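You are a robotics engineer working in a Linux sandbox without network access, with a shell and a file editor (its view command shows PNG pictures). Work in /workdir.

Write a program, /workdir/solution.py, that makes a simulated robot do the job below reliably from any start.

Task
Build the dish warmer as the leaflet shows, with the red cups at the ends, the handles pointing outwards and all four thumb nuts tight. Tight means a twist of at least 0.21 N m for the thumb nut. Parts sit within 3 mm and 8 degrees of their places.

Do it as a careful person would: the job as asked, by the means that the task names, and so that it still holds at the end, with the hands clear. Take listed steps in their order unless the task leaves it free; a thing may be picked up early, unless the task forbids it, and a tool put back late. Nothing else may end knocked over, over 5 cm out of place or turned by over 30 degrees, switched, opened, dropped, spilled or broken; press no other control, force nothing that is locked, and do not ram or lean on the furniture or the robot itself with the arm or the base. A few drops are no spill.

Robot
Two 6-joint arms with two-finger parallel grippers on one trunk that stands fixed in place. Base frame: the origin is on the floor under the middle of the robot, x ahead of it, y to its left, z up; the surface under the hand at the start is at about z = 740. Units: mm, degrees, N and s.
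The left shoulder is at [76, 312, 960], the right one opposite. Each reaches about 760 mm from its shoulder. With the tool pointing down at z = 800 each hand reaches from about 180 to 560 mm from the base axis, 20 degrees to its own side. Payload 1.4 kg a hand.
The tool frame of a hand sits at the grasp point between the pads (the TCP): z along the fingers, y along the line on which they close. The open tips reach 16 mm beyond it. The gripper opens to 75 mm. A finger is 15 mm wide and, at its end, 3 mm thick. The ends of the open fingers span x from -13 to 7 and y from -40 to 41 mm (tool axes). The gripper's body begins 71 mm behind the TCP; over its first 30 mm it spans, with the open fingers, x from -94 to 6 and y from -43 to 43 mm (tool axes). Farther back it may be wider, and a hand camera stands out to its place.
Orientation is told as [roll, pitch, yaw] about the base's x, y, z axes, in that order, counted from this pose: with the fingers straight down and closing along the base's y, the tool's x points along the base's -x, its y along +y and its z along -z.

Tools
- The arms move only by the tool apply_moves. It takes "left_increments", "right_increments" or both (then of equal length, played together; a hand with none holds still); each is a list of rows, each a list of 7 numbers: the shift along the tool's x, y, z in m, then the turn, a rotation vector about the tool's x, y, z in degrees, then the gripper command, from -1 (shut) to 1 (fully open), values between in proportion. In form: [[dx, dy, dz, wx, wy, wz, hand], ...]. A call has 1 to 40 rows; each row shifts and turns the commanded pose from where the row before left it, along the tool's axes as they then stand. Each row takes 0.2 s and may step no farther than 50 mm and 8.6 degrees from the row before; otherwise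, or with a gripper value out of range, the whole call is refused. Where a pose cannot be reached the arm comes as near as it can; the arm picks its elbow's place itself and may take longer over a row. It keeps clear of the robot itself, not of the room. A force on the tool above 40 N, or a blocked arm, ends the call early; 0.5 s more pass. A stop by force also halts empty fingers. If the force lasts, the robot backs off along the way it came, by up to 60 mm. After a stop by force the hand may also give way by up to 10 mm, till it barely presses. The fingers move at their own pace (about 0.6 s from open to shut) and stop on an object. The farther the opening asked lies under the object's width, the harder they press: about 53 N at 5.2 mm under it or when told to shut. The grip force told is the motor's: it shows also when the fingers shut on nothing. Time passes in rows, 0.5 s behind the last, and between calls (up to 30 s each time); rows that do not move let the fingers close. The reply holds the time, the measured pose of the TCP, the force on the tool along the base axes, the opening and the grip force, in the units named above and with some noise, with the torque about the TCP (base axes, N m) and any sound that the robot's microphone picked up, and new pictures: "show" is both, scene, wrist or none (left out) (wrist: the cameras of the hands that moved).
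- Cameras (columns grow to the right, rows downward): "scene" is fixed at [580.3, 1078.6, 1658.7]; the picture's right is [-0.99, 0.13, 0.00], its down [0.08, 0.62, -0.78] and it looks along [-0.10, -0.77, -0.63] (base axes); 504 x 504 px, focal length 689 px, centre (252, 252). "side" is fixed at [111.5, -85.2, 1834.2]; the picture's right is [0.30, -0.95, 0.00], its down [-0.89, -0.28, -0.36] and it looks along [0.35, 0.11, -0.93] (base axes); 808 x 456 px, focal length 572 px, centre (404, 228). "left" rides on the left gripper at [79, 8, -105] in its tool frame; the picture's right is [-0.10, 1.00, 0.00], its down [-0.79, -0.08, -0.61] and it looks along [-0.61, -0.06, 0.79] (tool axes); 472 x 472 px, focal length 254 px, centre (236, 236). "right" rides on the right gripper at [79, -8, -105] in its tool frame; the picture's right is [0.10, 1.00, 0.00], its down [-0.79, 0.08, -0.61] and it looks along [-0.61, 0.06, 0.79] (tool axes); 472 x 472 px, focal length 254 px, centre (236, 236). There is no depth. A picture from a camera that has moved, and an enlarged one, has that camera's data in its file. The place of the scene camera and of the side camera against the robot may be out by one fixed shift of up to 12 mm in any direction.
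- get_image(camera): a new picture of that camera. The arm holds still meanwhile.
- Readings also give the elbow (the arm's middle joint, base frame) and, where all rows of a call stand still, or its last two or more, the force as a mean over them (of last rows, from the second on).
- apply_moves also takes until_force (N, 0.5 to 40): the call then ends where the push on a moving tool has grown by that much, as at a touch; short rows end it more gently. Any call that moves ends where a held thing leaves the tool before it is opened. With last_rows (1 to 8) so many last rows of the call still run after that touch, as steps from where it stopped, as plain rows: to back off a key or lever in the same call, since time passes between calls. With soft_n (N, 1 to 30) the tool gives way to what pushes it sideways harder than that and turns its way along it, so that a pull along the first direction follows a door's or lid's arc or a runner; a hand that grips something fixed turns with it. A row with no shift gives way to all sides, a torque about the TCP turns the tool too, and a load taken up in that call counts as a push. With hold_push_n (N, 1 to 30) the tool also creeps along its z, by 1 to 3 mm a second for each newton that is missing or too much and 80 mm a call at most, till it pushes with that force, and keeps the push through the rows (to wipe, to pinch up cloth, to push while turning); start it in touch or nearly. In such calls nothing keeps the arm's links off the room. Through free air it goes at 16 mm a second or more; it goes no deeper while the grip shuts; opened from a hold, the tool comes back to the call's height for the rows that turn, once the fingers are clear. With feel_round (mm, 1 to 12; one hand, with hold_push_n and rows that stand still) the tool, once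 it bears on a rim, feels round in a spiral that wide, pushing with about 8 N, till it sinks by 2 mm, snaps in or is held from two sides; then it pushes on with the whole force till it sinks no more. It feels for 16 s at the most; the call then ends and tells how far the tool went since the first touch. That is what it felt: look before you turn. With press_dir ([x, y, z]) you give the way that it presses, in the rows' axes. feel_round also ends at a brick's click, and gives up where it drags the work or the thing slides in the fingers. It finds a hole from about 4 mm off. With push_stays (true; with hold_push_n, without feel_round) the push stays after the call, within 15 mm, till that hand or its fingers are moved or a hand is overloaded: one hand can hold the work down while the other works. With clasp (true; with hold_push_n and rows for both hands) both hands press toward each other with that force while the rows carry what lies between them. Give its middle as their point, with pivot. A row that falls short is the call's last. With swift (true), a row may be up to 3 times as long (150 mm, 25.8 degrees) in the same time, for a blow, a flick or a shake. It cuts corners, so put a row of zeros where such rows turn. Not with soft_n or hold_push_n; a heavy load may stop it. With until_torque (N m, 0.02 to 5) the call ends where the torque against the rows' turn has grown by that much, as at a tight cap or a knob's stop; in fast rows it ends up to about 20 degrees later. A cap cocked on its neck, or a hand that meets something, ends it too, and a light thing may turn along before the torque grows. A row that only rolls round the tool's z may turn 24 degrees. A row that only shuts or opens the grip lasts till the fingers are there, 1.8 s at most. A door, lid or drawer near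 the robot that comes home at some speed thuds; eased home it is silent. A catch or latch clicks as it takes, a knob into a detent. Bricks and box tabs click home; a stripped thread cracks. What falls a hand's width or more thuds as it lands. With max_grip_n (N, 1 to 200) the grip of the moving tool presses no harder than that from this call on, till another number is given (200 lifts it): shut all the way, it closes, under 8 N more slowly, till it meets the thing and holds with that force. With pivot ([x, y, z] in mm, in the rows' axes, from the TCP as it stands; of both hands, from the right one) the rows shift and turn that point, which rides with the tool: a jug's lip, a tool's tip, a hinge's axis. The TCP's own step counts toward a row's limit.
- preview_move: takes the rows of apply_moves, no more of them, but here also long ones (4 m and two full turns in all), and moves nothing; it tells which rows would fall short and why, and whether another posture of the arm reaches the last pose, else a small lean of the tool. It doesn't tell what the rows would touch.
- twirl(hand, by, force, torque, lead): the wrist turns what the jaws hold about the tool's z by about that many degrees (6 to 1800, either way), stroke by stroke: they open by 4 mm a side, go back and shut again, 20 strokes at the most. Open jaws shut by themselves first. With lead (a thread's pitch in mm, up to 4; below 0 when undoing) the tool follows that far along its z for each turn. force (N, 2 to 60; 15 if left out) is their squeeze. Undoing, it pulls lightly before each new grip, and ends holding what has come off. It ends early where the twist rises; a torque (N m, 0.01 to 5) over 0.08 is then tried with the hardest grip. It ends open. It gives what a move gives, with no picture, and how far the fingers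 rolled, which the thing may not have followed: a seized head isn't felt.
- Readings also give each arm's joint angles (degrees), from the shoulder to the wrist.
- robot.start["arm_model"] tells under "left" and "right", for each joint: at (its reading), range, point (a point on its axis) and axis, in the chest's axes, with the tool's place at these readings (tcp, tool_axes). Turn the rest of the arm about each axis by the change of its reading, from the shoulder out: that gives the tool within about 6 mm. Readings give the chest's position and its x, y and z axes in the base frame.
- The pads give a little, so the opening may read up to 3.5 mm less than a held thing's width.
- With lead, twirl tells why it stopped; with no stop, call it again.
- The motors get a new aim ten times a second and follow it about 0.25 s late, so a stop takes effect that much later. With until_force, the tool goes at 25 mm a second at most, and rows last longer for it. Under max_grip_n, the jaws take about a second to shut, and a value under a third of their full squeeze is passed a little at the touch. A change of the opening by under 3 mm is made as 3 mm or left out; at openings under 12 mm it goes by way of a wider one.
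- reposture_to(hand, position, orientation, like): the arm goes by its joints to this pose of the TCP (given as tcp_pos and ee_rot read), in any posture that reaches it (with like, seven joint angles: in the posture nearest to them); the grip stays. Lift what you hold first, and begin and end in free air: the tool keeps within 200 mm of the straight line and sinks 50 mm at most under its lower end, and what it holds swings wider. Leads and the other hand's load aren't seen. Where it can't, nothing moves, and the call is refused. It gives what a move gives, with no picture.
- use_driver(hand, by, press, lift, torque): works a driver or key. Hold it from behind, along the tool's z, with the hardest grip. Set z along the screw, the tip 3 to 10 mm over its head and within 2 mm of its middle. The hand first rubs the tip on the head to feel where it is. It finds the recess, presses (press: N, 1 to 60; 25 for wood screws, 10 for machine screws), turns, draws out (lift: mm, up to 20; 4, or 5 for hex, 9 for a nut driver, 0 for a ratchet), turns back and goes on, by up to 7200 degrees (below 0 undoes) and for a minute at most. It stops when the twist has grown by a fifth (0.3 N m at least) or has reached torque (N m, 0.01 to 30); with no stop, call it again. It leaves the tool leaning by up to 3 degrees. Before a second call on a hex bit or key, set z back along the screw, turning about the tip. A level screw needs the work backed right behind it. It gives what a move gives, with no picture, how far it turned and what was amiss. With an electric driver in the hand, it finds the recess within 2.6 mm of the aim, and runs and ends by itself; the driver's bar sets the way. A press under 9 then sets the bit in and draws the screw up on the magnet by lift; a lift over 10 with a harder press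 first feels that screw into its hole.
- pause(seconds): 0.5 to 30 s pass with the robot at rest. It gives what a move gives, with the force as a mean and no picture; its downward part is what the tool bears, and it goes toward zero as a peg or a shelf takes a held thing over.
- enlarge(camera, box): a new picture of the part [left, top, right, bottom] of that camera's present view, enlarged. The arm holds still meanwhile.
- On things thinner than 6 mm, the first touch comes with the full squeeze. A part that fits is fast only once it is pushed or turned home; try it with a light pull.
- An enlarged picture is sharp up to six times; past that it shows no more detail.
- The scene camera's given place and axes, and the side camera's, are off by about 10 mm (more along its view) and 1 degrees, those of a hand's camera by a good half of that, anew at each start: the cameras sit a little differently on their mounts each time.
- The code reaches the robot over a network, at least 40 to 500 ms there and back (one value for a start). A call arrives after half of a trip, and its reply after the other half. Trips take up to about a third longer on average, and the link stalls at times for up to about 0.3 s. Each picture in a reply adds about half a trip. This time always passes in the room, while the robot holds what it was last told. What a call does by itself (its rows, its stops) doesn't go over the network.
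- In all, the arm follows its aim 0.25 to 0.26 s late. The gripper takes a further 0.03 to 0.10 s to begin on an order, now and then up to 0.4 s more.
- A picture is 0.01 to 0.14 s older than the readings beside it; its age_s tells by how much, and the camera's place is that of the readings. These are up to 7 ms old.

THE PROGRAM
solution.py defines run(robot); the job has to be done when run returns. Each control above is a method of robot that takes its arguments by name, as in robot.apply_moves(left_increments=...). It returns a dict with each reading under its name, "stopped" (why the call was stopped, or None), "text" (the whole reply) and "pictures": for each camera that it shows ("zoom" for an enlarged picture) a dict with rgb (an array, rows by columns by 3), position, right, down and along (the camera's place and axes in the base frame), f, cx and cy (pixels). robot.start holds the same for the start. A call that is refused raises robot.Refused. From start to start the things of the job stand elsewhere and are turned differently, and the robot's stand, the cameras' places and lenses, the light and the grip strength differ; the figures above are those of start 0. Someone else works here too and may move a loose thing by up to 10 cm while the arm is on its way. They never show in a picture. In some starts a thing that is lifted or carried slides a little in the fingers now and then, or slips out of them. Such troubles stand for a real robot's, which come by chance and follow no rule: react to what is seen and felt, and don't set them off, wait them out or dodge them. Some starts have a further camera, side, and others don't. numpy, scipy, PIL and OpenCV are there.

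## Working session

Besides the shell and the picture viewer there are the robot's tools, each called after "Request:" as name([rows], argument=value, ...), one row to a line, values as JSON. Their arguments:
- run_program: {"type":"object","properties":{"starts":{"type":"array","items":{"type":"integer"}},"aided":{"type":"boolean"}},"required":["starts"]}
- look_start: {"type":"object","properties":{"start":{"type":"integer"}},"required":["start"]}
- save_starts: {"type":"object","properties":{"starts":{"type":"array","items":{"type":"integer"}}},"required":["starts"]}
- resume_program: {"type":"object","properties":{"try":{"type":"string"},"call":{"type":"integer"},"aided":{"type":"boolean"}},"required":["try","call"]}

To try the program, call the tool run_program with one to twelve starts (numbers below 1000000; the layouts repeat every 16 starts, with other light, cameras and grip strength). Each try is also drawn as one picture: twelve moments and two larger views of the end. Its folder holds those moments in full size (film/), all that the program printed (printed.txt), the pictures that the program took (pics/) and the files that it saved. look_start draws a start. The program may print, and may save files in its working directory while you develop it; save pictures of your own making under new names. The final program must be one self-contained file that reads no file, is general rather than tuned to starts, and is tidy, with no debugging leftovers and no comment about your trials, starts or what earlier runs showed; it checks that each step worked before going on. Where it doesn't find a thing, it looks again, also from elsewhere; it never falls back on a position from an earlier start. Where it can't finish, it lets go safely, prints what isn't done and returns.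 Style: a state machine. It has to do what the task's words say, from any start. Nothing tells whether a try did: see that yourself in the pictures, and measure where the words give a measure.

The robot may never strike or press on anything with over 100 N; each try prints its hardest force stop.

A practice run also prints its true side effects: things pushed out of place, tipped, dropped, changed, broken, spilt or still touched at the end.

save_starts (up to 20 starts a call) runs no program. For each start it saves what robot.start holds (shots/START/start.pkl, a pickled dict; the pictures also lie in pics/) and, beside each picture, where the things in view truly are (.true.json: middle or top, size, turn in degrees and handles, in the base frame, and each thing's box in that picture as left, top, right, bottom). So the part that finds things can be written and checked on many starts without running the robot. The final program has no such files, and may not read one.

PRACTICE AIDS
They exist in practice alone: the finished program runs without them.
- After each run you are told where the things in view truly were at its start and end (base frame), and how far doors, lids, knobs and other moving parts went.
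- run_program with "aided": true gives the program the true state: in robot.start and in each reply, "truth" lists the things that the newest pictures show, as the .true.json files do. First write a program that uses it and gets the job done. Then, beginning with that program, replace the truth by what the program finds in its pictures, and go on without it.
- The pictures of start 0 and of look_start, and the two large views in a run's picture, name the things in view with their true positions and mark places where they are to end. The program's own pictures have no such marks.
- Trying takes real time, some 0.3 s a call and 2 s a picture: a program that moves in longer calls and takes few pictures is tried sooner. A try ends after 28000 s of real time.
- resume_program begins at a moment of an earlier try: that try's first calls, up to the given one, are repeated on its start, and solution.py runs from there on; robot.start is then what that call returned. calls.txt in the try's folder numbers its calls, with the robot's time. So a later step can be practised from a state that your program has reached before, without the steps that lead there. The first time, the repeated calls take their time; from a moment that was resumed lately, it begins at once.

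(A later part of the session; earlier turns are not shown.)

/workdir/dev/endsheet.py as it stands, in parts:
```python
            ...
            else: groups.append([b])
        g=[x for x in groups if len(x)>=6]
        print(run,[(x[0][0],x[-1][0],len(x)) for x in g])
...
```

View /tmp/v.png

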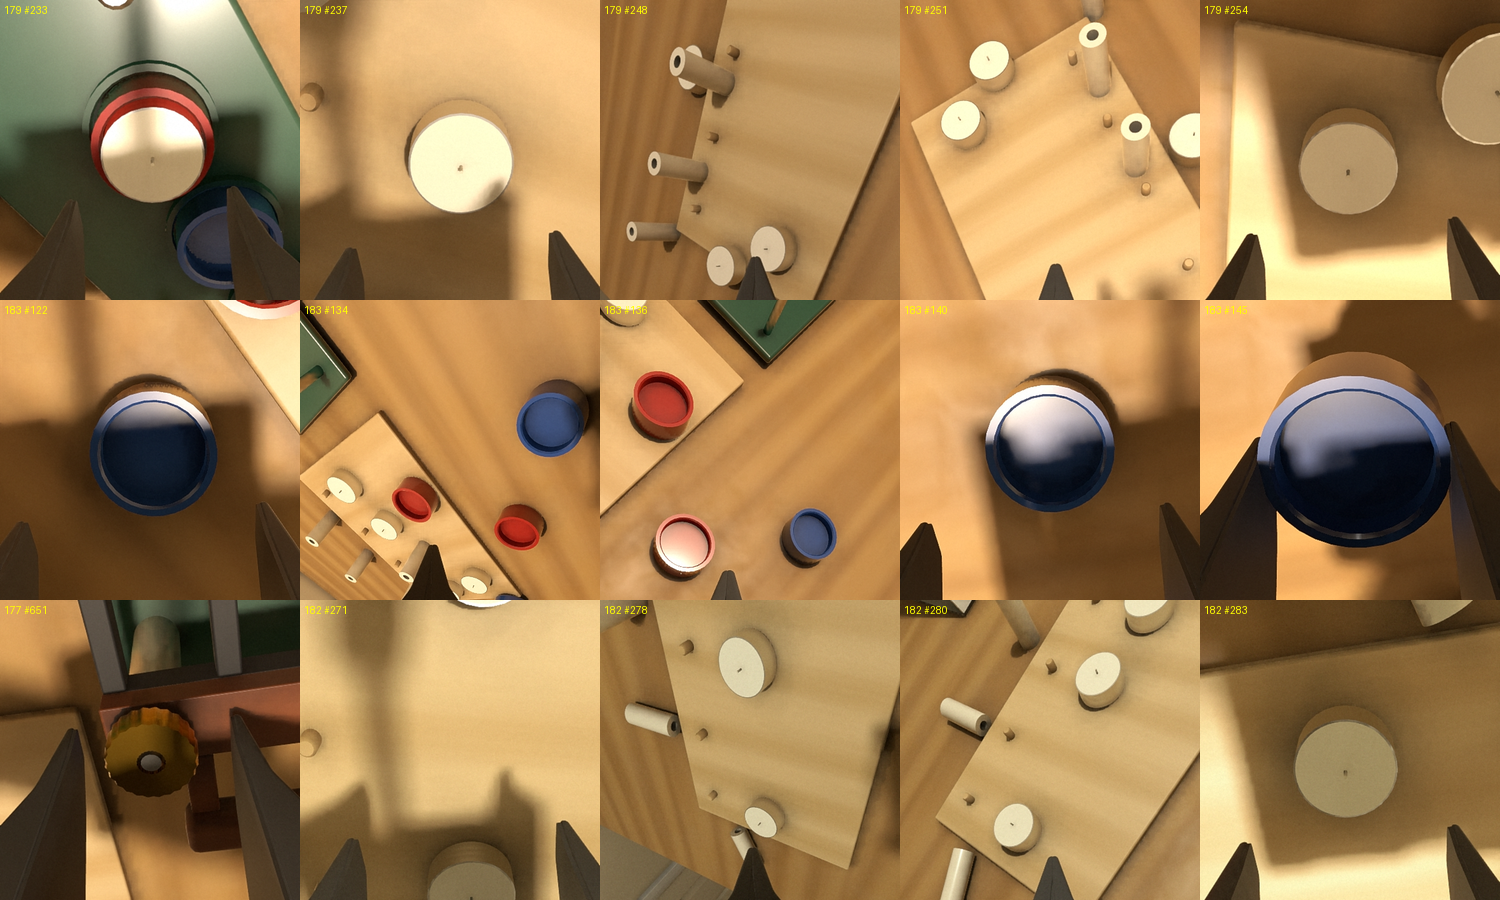

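```bash
cd /workdir && cmp solution.py /tmp/final2.py && echo same
```

```text
same
```

Request:
run_program(starts=[184,185,186,187,188,189,190,191,200,201,202,203])

```text
start 184: the program ran to its end; ended at 2063 s after 887 calls; force stops 0; side effects: none; picture: runs/057_start184/film.png
truly, at the start (base frame, mm): warmer base middle [477.0, -139.0, 792.0], turned -90.0 degrees; top grid middle [643.0, -166.0, 746.0], turned -85.0 degrees; candle cup middle [389.0, 219.0, 750.0], turned 175.0 degrees; tea light middle [536.0, 290.0, 756.0], turned -90.0 degrees; candle cup middle [464.0, 290.0, 758.0], turned -90.0 degrees; tea light middle [536.0, 220.0, 756.0], turned -90.0 degrees; candle cup middle [464.0, 80.0, 758.0], turned -90.0 degrees; tea light middle [536.0, 150.0, 756.0], turned -90.0 degrees; candle cup middle [387.0, 129.0, 750.0], turned -137.0 degrees; tea light middle [536.0, 80.0, 756.0], turned -90.0 degrees; china pillar middle [593.0, 290.0, 775.0], turned -90.0 degrees; china pillar middle [582.0, 255.0, 775.0], turned 86.0 degrees; china pillar middle [601.0, 198.0, 775.0], turned 156.0 degrees; china pillar middle [667.0, 71.0, 749.0], turned 94.0 degrees; wooden handle middle [560.0, -389.0, 756.0], turned -87.0 degrees; wooden handle middle [566.0, -482.0, 756.0], turned -87.0 degrees
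truly, at the end (base frame, mm): warmer base middle [341.0, 10.0, 792.0], turned -85.0 degrees; top grid middle [340.0, 11.0, 815.0], turned -85.0 degrees; candle cup middle [345.0, 102.0, 764.0], turned 15.0 degrees; tea light middle [350.0, 41.0, 774.0], turned -133.0 degrees; candle cup middle [351.0, 42.0, 764.0], turned -122.0 degrees; tea light middle [345.0, 103.0, 774.0], turned -87.0 degrees; candle cup middle [355.0, -18.0, 764.0], turned 51.0 degrees; tea light middle [355.0, -17.0, 774.0], turned -120.0 degrees; candle cup middle [360.0, -77.0, 764.0], turned 28.0 degrees; tea light middle [360.0, -77.0, 774.0], turned -119.0 degrees; china pillar middle [397.0, -130.0, 781.0], turned -142.0 degrees; china pillar middle [284.0, 152.0, 781.0], turned 111.0 degrees; china pillar middle [374.0, 158.0, 781.0], turned -147.0 degrees; china pillar middle [308.0, -137.0, 781.0], turned 21.0 degrees; wooden handle middle [355.0, -154.0, 829.0], turned -85.0 degrees; wooden handle middle [327.0, 175.0, 829.0], turned 95.0 degrees
The dish warmer is built, and its four nuts are tight.

start 185: the program ran to its end; ended at 1878 s after 896 calls; force stops 0; side effects: none; picture: runs/057_start185/film.png
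truly, at the start (base frame, mm): warmer base middle [494.0, -43.0, 792.0], turned -93.0 degrees; top grid middle [659.0, -46.0, 746.0], turned -89.0 degrees; candle cup middle [365.0, 229.0, 750.0], turned 76.0 degrees; tea light middle [631.0, 346.0, 754.0], turned -8.0 degrees; candle cup middle [479.0, 412.0, 758.0], turned -123.0 degrees; tea light middle [536.0, 320.0, 756.0], turned -90.0 degrees; candle cup middle [449.0, 182.0, 758.0], turned 154.0 degrees; tea light middle [642.0, 286.0, 748.0], turned 71.0 degrees; candle cup middle [464.0, 250.0, 758.0], turned -90.0 degrees; tea light middle [561.0, 197.0, 756.0], turned -126.0 degrees; china pillar middle [585.0, 421.0, 775.0], turned -65.0 degrees; china pillar middle [580.0, 371.0, 775.0], turned -13.0 degrees; china pillar middle [643.0, 199.0, 767.0], turned -122.0 degrees; china pillar middle [541.0, 251.0, 775.0], turned 62.0 degrees; wooden handle middle [578.0, -280.0, 756.0], turned 70.0 degrees; wooden handle middle [558.0, -378.0, 756.0], turned -90.0 degrees
truly, at the end (base frame, mm): warmer base middle [332.0, -11.0, 792.0], turned -92.0 degrees; top grid middle [332.0, -11.0, 815.0], turned -92.0 degrees; candle cup middle [348.0, 79.0, 764.0], turned -19.0 degrees; tea light middle [342.0, -100.0, 774.0], turned -49.0 degrees; candle cup middle [343.0, -40.0, 764.0], turned -15.0 degrees; tea light middle [349.0, 78.0, 774.0], turned -110.0 degrees; candle cup middle [345.0, 20.0, 764.0], turned -56.0 degrees; tea light middle [342.0, -40.0, 774.0], turned 9.0 degrees; candle cup middle [342.0, -100.0, 764.0], turned 46.0 degrees; tea light middle [345.0, 20.0, 774.0], turned -148.0 degrees; china pillar middle [372.0, -157.0, 781.0], turned -124.0 degrees; china pillar middle [292.0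, 136.0, 781.0], turned 29.0 degrees; china pillar middle [282.0, -155.0, 781.0], turned 168.0 degrees; china pillar middle [382.0, 133.0, 781.0], turned 33.0 degrees; wooden handle middle [338.0, 154.0, 829.0], turned 88.0 degrees; wooden handle middle [326.0, -175.0, 829.0], turned -92.0 degrees
Setback: the pillar does not sit right
The dish warmer is built, and its four nuts are tight.

start 186: the program ran to its end; ended at 1754 s after 927 calls; force stops 0; side effects: none; picture: runs/057_start186/film.png
truly, at the start (base frame, mm): warmer base middle [497.0, 0.0, 792.0], turned -91.0 degrees; top grid middle [651.0, -14.0, 746.0], turned -94.0 degrees; candle cup middle [348.0, 285.0, 750.0], turned 8.0 degrees; tea light middle [536.0, 440.0, 756.0], turned -90.0 degrees; candle cup middle [458.0, 408.0, 758.0], turned 91.0 degrees; tea light middle [563.0, 373.0, 756.0], turned -84.0 degrees; candle cup middle [420.0, 212.0, 755.0], turned 172.0 degrees; tea light middle [536.0, 300.0, 756.0], turned -90.0 degrees; candle cup middle [464.0, 300.0, 758.0], turned -90.0 degrees; tea light middle [536.0, 230.0, 756.0], turned -90.0 degrees; china pillar middle [611.0, 416.0, 775.0], turned 119.0 degrees; china pillar middle [661.0, 365.0, 749.0], turned 88.0 degrees; china pillar middle [614.0, 301.0, 775.0], turned 84.0 degrees; china pillar middle [669.0, 227.0, 749.0], turned -84.0 degrees; wooden handle middle [542.0, -234.0, 756.0], turned 87.0 degrees; wooden handle middle [558.0, -328.0, 756.0], turned -90.0 degrees
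truly, at the end (base frame, mm): warmer base middle [358.0, 1.0, 792.0], turned -90.0 degrees; top grid middle [357.0, 0.0, 815.0], turned -90.0 degrees; candle cup middle [369.0, -89.0, 764.0], turned 53.0 degrees; tea light middle [371.0, 31.0, 774.0], turned 27.0 degrees; candle cup middle [370.0, 31.0, 764.0], turned -148.0 degrees; tea light middle [370.0, -89.0, 774.0], turned -151.0 degrees; candle cup middle [369.0, -28.0, 764.0], turned 17.0 degrees; tea light middle [370.0, 92.0, 774.0], turned -108.0 degrees; tea light middle [369.0, -28.0, 774.0], turned -140.0 degrees; china pillar middle [311.0, 146.0, 781.0], turned -8.0 degrees; china pillar middle [403.0, -143.0, 781.0], turned 176.0 degrees; china pillar middle [401.0, 147.0, 781.0], turned 124.0 degrees; china pillar middle [313.0, -144.0, 781.0], turned -90.0 degrees; wooden handle middle [356.0, 166.0, 829.0], turned 90.0 degrees; wooden handle middle [359.0, -164.0, 829.0], turned -90.0 degrees; candle snuffer middle [314.0, 1.0, 772.0], turned 42.0 degrees
Setback: the tea light is not where it was
Setback: the pillar does not sit right
The dish warmer is built, and its four nuts are tight.

start 187: the program ran to its end; ended at 1810 s after 907 calls; force stops 0; side effects: none; picture: runs/057_start187/film.png
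truly, at the start (base frame, mm): warmer base middle [504.0, -53.0, 792.0], turned -90.0 degrees; top grid middle [654.0, -60.0, 746.0], turned -92.0 degrees; candle cup middle [369.0, 316.0, 750.0], turned -130.0 degrees; tea light middle [573.0, 379.0, 756.0], turned 32.0 degrees; candle cup middle [469.0, 434.0, 756.0], turned -172.0 degrees; tea light middle [536.0, 320.0, 756.0], turned -90.0 degrees; candle cup middle [489.0, 181.0, 758.0], turned -90.0 degrees; tea light middle [536.0, 250.0, 756.0], turned -90.0 degrees; candle cup middle [391.0, 196.0, 750.0], turned -21.0 degrees; tea light middle [643.0, 206.0, 748.0], turned -98.0 degrees; china pillar middle [662.0, 394.0, 749.0], turned -90.0 degrees; china pillar middle [593.0, 320.0, 775.0], turned -90.0 degrees; china pillar middle [595.0, 115.0, 749.0], turned -29.0 degrees; china pillar middle [568.0, 199.0, 775.0], turned 92.0 degrees; wooden handle middle [549.0, -273.0, 756.0], turned 96.0 degrees; wooden handle middle [552.0, -377.0, 756.0], turned -89.0 degrees
truly, at the end (base frame, mm): warmer base middle [344.0, -5.0, 792.0], turned -87.0 degrees; top grid middle [344.0, -6.0, 815.0], turned -87.0 degrees; candle cup middle [362.0, -94.0, 764.0], turned -92.0 degrees; tea light middle [358.0, -33.0, 774.0], turned -13.0 degrees; candle cup middle [358.0, -34.0, 764.0], turned 60.0 degrees; tea light middle [355.0, 26.0, 774.0], turned 22.0 degrees; candle cup middle [355.0, 26.0, 764.0], turned -101.0 degrees; tea light middle [351.0, 86.0, 774.0], turned 51.0 degrees; candle cup middle [352.0, 86.0, 764.0], turned 164.0 degrees; tea light middle [362.0, -93.0, 774.0], turned -145.0 degrees; china pillar middle [397.0, -147.0, 781.0], turned 0.0 degrees; china pillar middle [291.0,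 137.0, 781.0], turned -38.0 degrees; china pillar middle [307.0, -153.0, 781.0], turned -92.0 degrees; china pillar middle [381.0, 142.0, 781.0], turned 144.0 degrees; wooden handle middle [335.0, 159.0, 829.0], turned 93.0 degrees; wooden handle middle [354.0, -170.0, 829.0], turned -87.0 degrees
The dish warmer is built, and its four nuts are tight.

start 188: the program ran to its end; ended at 1853 s after 960 calls; force stops 0; side effects: none; picture: runs/057_start188/film.png
truly, at the start (base frame, mm): warmer base middle [404.0, 38.0, 792.0], turned -17.0 degrees; top grid middle [653.0, 50.0, 746.0], turned -90.0 degrees; candle cup middle [373.0, 428.0, 750.0], turned -101.0 degrees; tea light middle [575.0, 530.0, 755.0], turned 180.0 degrees; candle cup middle [470.0, 536.0, 756.0], turned -97.0 degrees; tea light middle [536.0, 420.0, 756.0], turned -90.0 degrees; candle cup middle [395.0, 324.0, 750.0], turned 162.0 degrees; tea light middle [537.0, 318.0, 756.0], turned 40.0 degrees; candle cup middle [464.0, 350.0, 758.0], turned -90.0 degrees; tea light middle [736.0, 375.0, 748.0], turned -117.0 degrees; china pillar middle [582.0, 477.0, 775.0], turned -29.0 degrees; china pillar middle [593.0, 420.0, 775.0], turned -90.0 degrees; china pillar middle [639.0, 269.0, 767.0], turned -132.0 degrees; china pillar middle [554.0, 232.0, 767.0], turned 7.0 degrees; wooden handle middle [558.0, -185.0, 756.0], turned -90.0 degrees; wooden handle middle [558.0, -278.0, 756.0], turned -90.0 degrees
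truly, at the end (base frame, mm): warmer base middle [341.0, -6.0, 792.0], turned 89.0 degrees; top grid middle [340.0, -5.0, 815.0], turned -91.0 degrees; candle cup middle [331.0, 85.0, 764.0], turned 74.0 degrees; tea light middle [329.0, 25.0, 774.0], turned 34.0 degrees; candle cup middle [330.0, 24.0, 764.0], turned 111.0 degrees; tea light middle [330.0, -36.0, 774.0], turned -163.0 degrees; candle cup middle [329.0, -36.0, 764.0], turned -124.0 degrees; tea light middle [327.0, -97.0, 774.0], turned 177.0 degrees; candle cup middle [327.0, -96.0, 764.0], turned -153.0 degrees; tea light middle [331.0, 85.0, 774.0], turned -28.0 degrees; china pillar middle [384.0, -151.0, 781.0], turned -100.0 degrees; china pillar middle [298.0, 140.0, 781.0], turned 115.0 degrees; china pillar middle [388.0, 139.0, 781.0], turned 136.0 degrees; china pillar middle [293.0, -150.0, 781.0], turned -42.0 degrees; wooden handle middle [339.0, -170.0, 829.0], turned -91.0 degrees; wooden handle middle [343.0, 159.0, 829.0], turned 89.0 degrees
Setback: the fingers have missed the thumb nut
The dish warmer is built, and its four nuts are tight.

start 189: the program ran to its end; ended at 1829 s after 879 calls; force stops 0; side effects: none; picture: runs/057_start189/film.png
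truly, at the start (base frame, mm): warmer base middle [474.0, -11.0, 792.0], turned -90.0 degrees; top grid middle [651.0, -10.0, 746.0], turned -92.0 degrees; candle cup middle [380.0, 361.0, 750.0], turned -56.0 degrees; tea light middle [536.0, 440.0, 756.0], turned -90.0 degrees; candle cup middle [424.0, 463.0, 756.0], turned 20.0 degrees; tea light middle [536.0, 370.0, 756.0], turned -90.0 degrees; candle cup middle [464.0, 230.0, 758.0], turned -90.0 degrees; tea light middle [508.0, 309.0, 756.0], turned -167.0 degrees; candle cup middle [399.0, 265.0, 750.0], turned -2.0 degrees; tea light middle [536.0, 230.0, 756.0], turned -90.0 degrees; china pillar middle [594.0, 412.0, 775.0], turned -89.0 degrees; china pillar middle [466.0, 388.0, 775.0], turned -165.0 degrees; china pillar middle [667.0, 287.0, 749.0], turned 87.0 degrees; china pillar middle [609.0, 206.0, 775.0], turned -160.0 degrees; wooden handle middle [558.0, -235.0, 756.0], turned -90.0 degrees; wooden handle middle [558.0, -328.0, 756.0], turned -90.0 degrees
truly, at the end (base frame, mm): warmer base middle [352.0, -2.0, 792.0], turned -91.0 degrees; top grid middle [351.0, -1.0, 815.0], turned -91.0 degrees; candle cup middle [366.0, 87.0, 764.0], turned 147.0 degrees; tea light middle [363.0, -93.0, 774.0], turned -167.0 degrees; candle cup middle [364.0, -31.0, 764.0], turned -105.0 degrees; tea light middle [363.0, -31.0, 774.0], turned 43.0 degrees; candle cup middle [365.0, 28.0, 764.0], turned 53.0 degrees; tea light middle [366.0, 87.0, 774.0], turned -21.0 degrees; candle cup middle [363.0, -92.0, 764.0], turned 32.0 degrees; tea light middle [366.0, 28.0, 774.0], turned 40.0 degrees; china pillar middle [309.0, 144.0, 781.0], turned -55.0 degrees; china pillar middle [399.0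, 143.0, 781.0], turned 159.0 degrees; china pillar middle [305.0, -146.0, 781.0], turned 102.0 degrees; china pillar middle [394.0, -147.0, 781.0], turned 156.0 degrees; wooden handle middle [349.0, -167.0, 829.0], turned -91.0 degrees; wooden handle middle [354.0, 163.0, 829.0], turned 89.0 degrees
The dish warmer is built, and its four nuts are tight.

start 190: the program ran to its end; ended at 1829 s after 843 calls; force stops 0; side effects: none; picture: runs/057_start190/film.png
truly, at the start (base frame, mm): warmer base middle [469.0, -46.0, 792.0], turned -86.0 degrees; top grid middle [640.0, -56.0, 746.0], turned -85.0 degrees; candle cup middle [367.0, 295.0, 750.0], turned 32.0 degrees; tea light middle [530.0, 431.0, 754.0], turned 152.0 degrees; candle cup middle [423.0, 390.0, 756.0], turned 70.0 degrees; tea light middle [550.0, 327.0, 756.0], turned 97.0 degrees; candle cup middle [393.0, 198.0, 750.0], turned -57.0 degrees; tea light middle [536.0, 250.0, 756.0], turned -90.0 degrees; candle cup middle [464.0, 250.0, 758.0], turned -90.0 degrees; tea light middle [560.0, 191.0, 756.0], turned -38.0 degrees; china pillar middle [593.0, 390.0, 775.0], turned -90.0 degrees; china pillar middle [616.0, 342.0, 775.0], turned 173.0 degrees; china pillar middle [637.0, 195.0, 767.0], turned 115.0 degrees; china pillar middle [616.0, 154.0, 775.0], turned -137.0 degrees; wooden handle middle [563.0, -284.0, 756.0], turned -91.0 degrees; wooden handle middle [561.0, -377.0, 756.0], turned -91.0 degrees
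truly, at the end (base frame, mm): warmer base middle [355.0, -14.0, 792.0], turned -88.0 degrees; top grid middle [354.0, -13.0, 815.0], turned -88.0 degrees; candle cup middle [370.0, -103.0, 764.0], turned 50.0 degrees; tea light middle [370.0, -103.0, 774.0], turned 38.0 degrees; candle cup middle [369.0, -44.0, 764.0], turned -78.0 degrees; tea light middle [367.0, 16.0, 774.0], turned -110.0 degrees; candle cup middle [367.0, 16.0, 764.0], turned 102.0 degrees; tea light middle [365.0, 78.0, 774.0], turned -115.0 degrees; candle cup middle [365.0, 77.0, 764.0], turned -114.0 degrees; tea light middle [369.0, -44.0, 774.0], turned -68.0 degrees; china pillar middle [396.0, 132.0, 781.0], turned -67.0 degrees; china pillar middle [306.0, 130.0, 781.0], turned 40.0 degrees; china pillar middle [314.0, -160.0, 781.0], turned 49.0 degrees; china pillar middle [404.0, -157.0, 781.0], turned 180.0 degrees; wooden handle middle [360.0, -178.0, 829.0], turned -88.0 degrees; wooden handle middle [350.0, 151.0, 829.0], turned 91.0 degrees
Setback: the red cup is not where it was
The dish warmer is built, and its four nuts are tight.

start 191: the program ran to its end; ended at 2136 s after 926 calls; force stops 0; side effects: none; picture: runs/057_start191/film.png
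truly, at the start (base frame, mm): warmer base middle [491.0, -52.0, 792.0], turned -88.0 degrees; top grid middle [647.0, -48.0, 746.0], turned -92.0 degrees; candle cup middle [464.0, 320.0, 758.0], turned -90.0 degrees; tea light middle [530.0, 433.0, 754.0], turned 75.0 degrees; candle cup middle [442.0, 434.0, 756.0], turned -152.0 degrees; tea light middle [561.0, 332.0, 756.0], turned 47.0 degrees; candle cup middle [396.0, 167.0, 750.0], turned -125.0 degrees; tea light middle [536.0, 250.0, 756.0], turned -90.0 degrees; candle cup middle [393.0, 249.0, 750.0], turned -108.0 degrees; tea light middle [536.0, 194.0, 756.0], turned -4.0 degrees; china pillar middle [664.0, 343.0, 749.0], turned -95.0 degrees; china pillar middle [527.0, 383.0, 775.0], turned 3.0 degrees; china pillar middle [645.0, 273.0, 767.0], turned 58.0 degrees; china pillar middle [642.0, 169.0, 767.0], turned -138.0 degrees; wooden handle middle [599.0, -268.0, 756.0], turned 88.0 degrees; wooden handle middle [601.0, -388.0, 756.0], turned 82.0 degrees
truly, at the end (base frame, mm): warmer base middle [340.0, 13.0, 792.0], turned -89.0 degrees; top grid middle [339.0, 13.0, 815.0], turned -89.0 degrees; candle cup middle [353.0, -77.0, 764.0], turned -140.0 degrees; tea light middle [352.0, -77.0, 774.0], turned -24.0 degrees; candle cup middle [353.0, -16.0, 764.0], turned 89.0 degrees; tea light middle [354.0, -16.0, 774.0], turned -2.0 degrees; candle cup middle [352.0, 44.0, 764.0], turned 77.0 degrees; tea light middle [350.0, 104.0, 774.0], turned -106.0 degrees; candle cup middle [350.0, 104.0, 764.0], turned 109.0 degrees; tea light middle [352.0, 45.0, 774.0], turned 129.0 degrees; china pillar middle [298.0, -132.0, 781.0], turned -153.0 degrees; china pillar middle [381.0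, 159.0, 781.0], turned 19.0 degrees; china pillar middle [292.0, 157.0, 781.0], turned 117.0 degrees; china pillar middle [388.0, -131.0, 781.0], turned -174.0 degrees; wooden handle middle [343.0, -152.0, 829.0], turned -89.0 degrees; wooden handle middle [336.0, 178.0, 829.0], turned 91.0 degrees
The dish warmer is built, and its four nuts are tight.

start 200: the program ran to its end; ended at 2062 s after 1027 calls; force stops 0; side effects: none; picture: runs/057_start200/film.png
truly, at the start (base frame, mm): warmer base middle [477.0, -139.0, 792.0], turned -90.0 degrees; top grid middle [643.0, -166.0, 746.0], turned -85.0 degrees; candle cup middle [389.0, 219.0, 750.0], turned 175.0 degrees; tea light middle [536.0, 290.0, 756.0], turned -90.0 degrees; candle cup middle [464.0, 290.0, 758.0], turned -90.0 degrees; tea light middle [536.0, 220.0, 756.0], turned -90.0 degrees; candle cup middle [464.0, 80.0, 758.0], turned -90.0 degrees; tea light middle [536.0, 150.0, 756.0], turned -90.0 degrees; candle cup middle [387.0, 129.0, 750.0], turned -137.0 degrees; tea light middle [536.0, 80.0, 756.0], turned -90.0 degrees; china pillar middle [593.0, 290.0, 775.0], turned -90.0 degrees; china pillar middle [582.0, 255.0, 775.0], turned 86.0 degrees; china pillar middle [601.0, 198.0, 775.0], turned 156.0 degrees; china pillar middle [667.0, 71.0, 749.0], turned 94.0 degrees; wooden handle middle [560.0, -389.0, 756.0], turned -87.0 degrees; wooden handle middle [566.0, -482.0, 756.0], turned -87.0 degrees
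truly, at the end (base frame, mm): warmer base middle [344.0, 13.0, 792.0], turned -85.0 degrees; top grid middle [344.0, 13.0, 815.0], turned -85.0 degrees; candle cup middle [348.0, 104.0, 764.0], turned 31.0 degrees; tea light middle [348.0, 103.0, 774.0], turned 50.0 degrees; candle cup middle [353.0, 45.0, 764.0], turned -117.0 degrees; tea light middle [354.0, 45.0, 774.0], turned -97.0 degrees; candle cup middle [358.0, -17.0, 764.0], turned 61.0 degrees; tea light middle [358.0, -17.0, 774.0], turned -130.0 degrees; candle cup middle [364.0, -75.0, 764.0], turned 31.0 degrees; tea light middle [365.0, -75.0, 774.0], turned -112.0 degrees; china pillar middle [402.0, -128.0, 781.0], turned -141.0 degrees; china pillar middle [285.0, 153.0, 781.0], turned 107.0 degrees; china pillar middle [374.0, 161.0, 781.0], turned -159.0 degrees; china pillar middle [312.0, -136.0, 781.0], turned 93.0 degrees; wooden handle middle [359.0, -151.0, 829.0], turned -85.0 degrees; wooden handle middle [329.0, 177.0, 829.0], turned 95.0 degrees
Setback: the pillar has slipped out of the hand
Setback: the pillar is not where it was
Setback: the grid does not go into its seat
The dish warmer is built, and its four nuts are tight.

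start 201: the program ran to its end; ended at 1946 s after 885 calls; force stops 0; side effects: none; picture: runs/057_start201/film.png
truly, at the start (base frame, mm): warmer base middle [494.0, -43.0, 792.0], turned -93.0 degrees; top grid middle [659.0, -46.0, 746.0], turned -89.0 degrees; candle cup middle [365.0, 229.0, 750.0], turned 76.0 degrees; tea light middle [631.0, 346.0, 754.0], turned -8.0 degrees; candle cup middle [479.0, 412.0, 758.0], turned -123.0 degrees; tea light middle [536.0, 320.0, 756.0], turned -90.0 degrees; candle cup middle [449.0, 182.0, 758.0], turned 154.0 degrees; tea light middle [642.0, 286.0, 748.0], turned 71.0 degrees; candle cup middle [464.0, 250.0, 758.0], turned -90.0 degrees; tea light middle [561.0, 197.0, 756.0], turned -126.0 degrees; china pillar middle [585.0, 421.0, 775.0], turned -65.0 degrees; china pillar middle [580.0, 371.0, 775.0], turned -13.0 degrees; china pillar middle [643.0, 199.0, 767.0], turned -122.0 degrees; china pillar middle [541.0, 251.0, 775.0], turned 62.0 degrees; wooden handle middle [578.0, -280.0, 756.0], turned 70.0 degrees; wooden handle middle [558.0, -378.0, 756.0], turned -90.0 degrees
truly, at the end (base frame, mm): warmer base middle [335.0, -10.0, 792.0], turned -92.0 degrees; top grid middle [334.0, -11.0, 815.0], turned -92.0 degrees; candle cup middle [344.0, -101.0, 764.0], turned 141.0 degrees; tea light middle [344.0, -101.0, 774.0], turned -57.0 degrees; candle cup middle [347.0, -41.0, 764.0], turned 172.0 degrees; tea light middle [349.0, 80.0, 774.0], turned -116.0 degrees; candle cup middle [349.0, 19.0, 764.0], turned -51.0 degrees; tea light middle [347.0, -41.0, 774.0], turned 20.0 degrees; candle cup middle [349.0, 80.0, 764.0], turned 56.0 degrees; tea light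 middle [349.0, 19.0, 774.0], turned 38.0 degrees; china pillar middle [375.0, -156.0, 781.0], turned -134.0 degrees; china pillar middle [294.0, 136.0, 781.0], turned -152.0 degrees; china pillar middle [285.0, -153.0, 781.0], turned 169.0 degrees; china pillar middle [384.0, 133.0, 781.0], turned -14.0 degrees; wooden handle middle [339.0, 155.0, 829.0], turned 88.0 degrees; wooden handle middle [330.0, -175.0, 829.0], turned -92.0 degrees
Setback: the fingers have missed the thumb nut
The dish warmer is built, and its four nuts are tight.

start 202: the program ran to its end; ended at 1729 s after 905 calls; force stops 0; side effects: none; picture: runs/057_start202/film.png
truly, at the start (base frame, mm): warmer base middle [497.0, 0.0, 792.0], turned -91.0 degrees; top grid middle [651.0, -14.0, 746.0], turned -94.0 degrees; candle cup middle [348.0, 285.0, 750.0], turned 8.0 degrees; tea light middle [536.0, 440.0, 756.0], turned -90.0 degrees; candle cup middle [458.0, 408.0, 758.0], turned 91.0 degrees; tea light middle [563.0, 373.0, 756.0], turned -84.0 degrees; candle cup middle [420.0, 212.0, 755.0], turned 172.0 degrees; tea light middle [536.0, 300.0, 756.0], turned -90.0 degrees; candle cup middle [464.0, 300.0, 758.0], turned -90.0 degrees; tea light middle [536.0, 230.0, 756.0], turned -90.0 degrees; china pillar middle [611.0, 416.0, 775.0], turned 119.0 degrees; china pillar middle [661.0, 365.0, 749.0], turned 88.0 degrees; china pillar middle [614.0, 301.0, 775.0], turned 84.0 degrees; china pillar middle [669.0, 227.0, 749.0], turned -84.0 degrees; wooden handle middle [542.0, -234.0, 756.0], turned 87.0 degrees; wooden handle middle [558.0, -328.0, 756.0], turned -90.0 degrees
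truly, at the end (base frame, mm): warmer base middle [358.0, 2.0, 792.0], turned -90.0 degrees; top grid middle [357.0, 2.0, 815.0], turned -90.0 degrees; candle cup middle [369.0, -87.0, 764.0], turned 71.0 degrees; tea light middle [370.0, -29.0, 774.0], turned 5.0 degrees; candle cup middle [370.0, 32.0, 764.0], turned 46.0 degrees; tea light middle [369.0, -87.0, 774.0], turned -148.0 degrees; candle cup middle [370.0, -28.0, 764.0], turned 105.0 degrees; tea light middle [371.0, 93.0, 774.0], turned 39.0 degrees; candle cup middle [370.0, 93.0, 764.0], turned 51.0 degrees; tea light middle [370.0, 32.0, 774.0], turned -113.0 degrees; china pillar middle [312.0, 147.0, 781.0], turned 162.0 degrees; china pillar middle [313.0, -143.0, 781.0], turned 123.0 degrees; china pillar middle [402.0, 147.0, 781.0], turned -9.0 degrees; china pillar middle [402.0, -143.0, 781.0], turned -54.0 degrees; wooden handle middle [357.0, 167.0, 829.0], turned 90.0 degrees; wooden handle middle [358.0, -163.0, 829.0], turned -90.0 degrees
Setback: the blue cup is not where it was
The dish warmer is built, and its four nuts are tight.

start 203: the program ran to its end; ended at 1937 s after 924 calls; force stops 0; side effects: none; picture: runs/057_start203/film.png
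truly, at the start (base frame, mm): warmer base middle [504.0, -53.0, 792.0], turned -90.0 degrees; top grid middle [654.0, -60.0, 746.0], turned -92.0 degrees; candle cup middle [369.0, 316.0, 750.0], turned -130.0 degrees; tea light middle [573.0, 379.0, 756.0], turned 32.0 degrees; candle cup middle [469.0, 434.0, 756.0], turned -172.0 degrees; tea light middle [536.0, 320.0, 756.0], turned -90.0 degrees; candle cup middle [489.0, 181.0, 758.0], turned -90.0 degrees; tea light middle [536.0, 250.0, 756.0], turned -90.0 degrees; candle cup middle [391.0, 196.0, 750.0], turned -21.0 degrees; tea light middle [643.0, 206.0, 748.0], turned -98.0 degrees; china pillar middle [662.0, 394.0, 749.0], turned -90.0 degrees; china pillar middle [593.0, 320.0, 775.0], turned -90.0 degrees; china pillar middle [595.0, 115.0, 749.0], turned -29.0 degrees; china pillar middle [568.0, 199.0, 775.0], turned 92.0 degrees; wooden handle middle [549.0, -273.0, 756.0], turned 96.0 degrees; wooden handle middle [552.0, -377.0, 756.0], turned -89.0 degrees
truly, at the end (base frame, mm): warmer base middle [344.0, -5.0, 792.0], turned -87.0 degrees; top grid middle [344.0, -6.0, 815.0], turned -87.0 degrees; candle cup middle [361.0, -95.0, 764.0], turned -135.0 degrees; tea light middle [358.0, -35.0, 774.0], turned -21.0 degrees; candle cup middle [358.0, -35.0, 764.0], turned 73.0 degrees; tea light middle [356.0, 26.0, 774.0], turned -152.0 degrees; candle cup middle [355.0, 26.0, 764.0], turned 53.0 degrees; tea light middle [352.0, 85.0, 774.0], turned 51.0 degrees; candle cup middle [352.0, 85.0, 764.0], turned 156.0 degrees; tea light middle [360.0, -95.0, 774.0], turned -136.0 degrees; china pillar middle [398.0, -147.0, 781.0], turned -2.0 degrees; china pillar middle [292.0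, 137.0, 781.0], turned -38.0 degrees; china pillar middle [307.0, -152.0, 781.0], turned -93.0 degrees; china pillar middle [381.0, 142.0, 781.0], turned 155.0 degrees; wooden handle middle [335.0, 159.0, 829.0], turned 93.0 degrees; wooden handle middle [354.0, -170.0, 829.0], turned -87.0 degrees
Setback: the red cup is not where it was
The dish warmer is built, and its four nuts are tight.
```

```bash
cd /workdir && A="184 185 186 187 188 189"; B="190 191 200 201 202 203"; OUT=/tmp/w0.png python3 dev/endsheet.py wide $(for i in $A; do echo 057_start$i; done); OUT=/tmp/w1.png python3 dev/endsheet.py wide $(for i in $B; do echo 057_start$i; done); sed -i 's/if len(x)>=6\]/if len(x)>=8]/' dev/endsheet.py; python3 dev/endsheet.py nuts $(for i in $A $B; do echo 057_start$i; done)
```

```text
057_start184 [(564, 640, 12), (686, 749, 10), (783, 845, 11), (882, 944, 11)]
057_start185 [(550, 619, 10), (665, 763, 12), (804, 867, 11), (898, 954, 10)]
057_start186 [(593, 663, 11), (702, 761, 10), (801, 882, 12), (917, 976, 10)]
057_start187 [(590, 653, 11), (692, 753, 10), (794, 862, 11), (892, 951, 10)]
057_start188 [(617, 677, 10), (717, 782, 11), (816, 890, 11), (922, 1003, 11)]
057_start189 [(572, 635, 11), (674, 732, 10), (769, 827, 10), (865, 923, 10)]
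057_start190 [(535, 598, 11), (638, 696, 10), (734, 805, 12), (843, 899, 10)]
057_start191 [(613, 681, 11), (721, 777, 10), (819, 889, 11), (921, 978, 10)]
057_start200 [(706, 772, 11), (810, 875, 11), (908, 981, 12), (1020, 1075, 10)]
057_start201 [(552, 629, 11), (683, 744, 10), (782, 848, 11), (880, 936, 10)]
057_start202 [(609, 673, 11), (711, 771, 10), (806, 868, 11), (900, 956, 10)]
057_start203 [(595, 653, 10), (694, 785, 11), (820, 888, 12), (924, 980, 10)]
```

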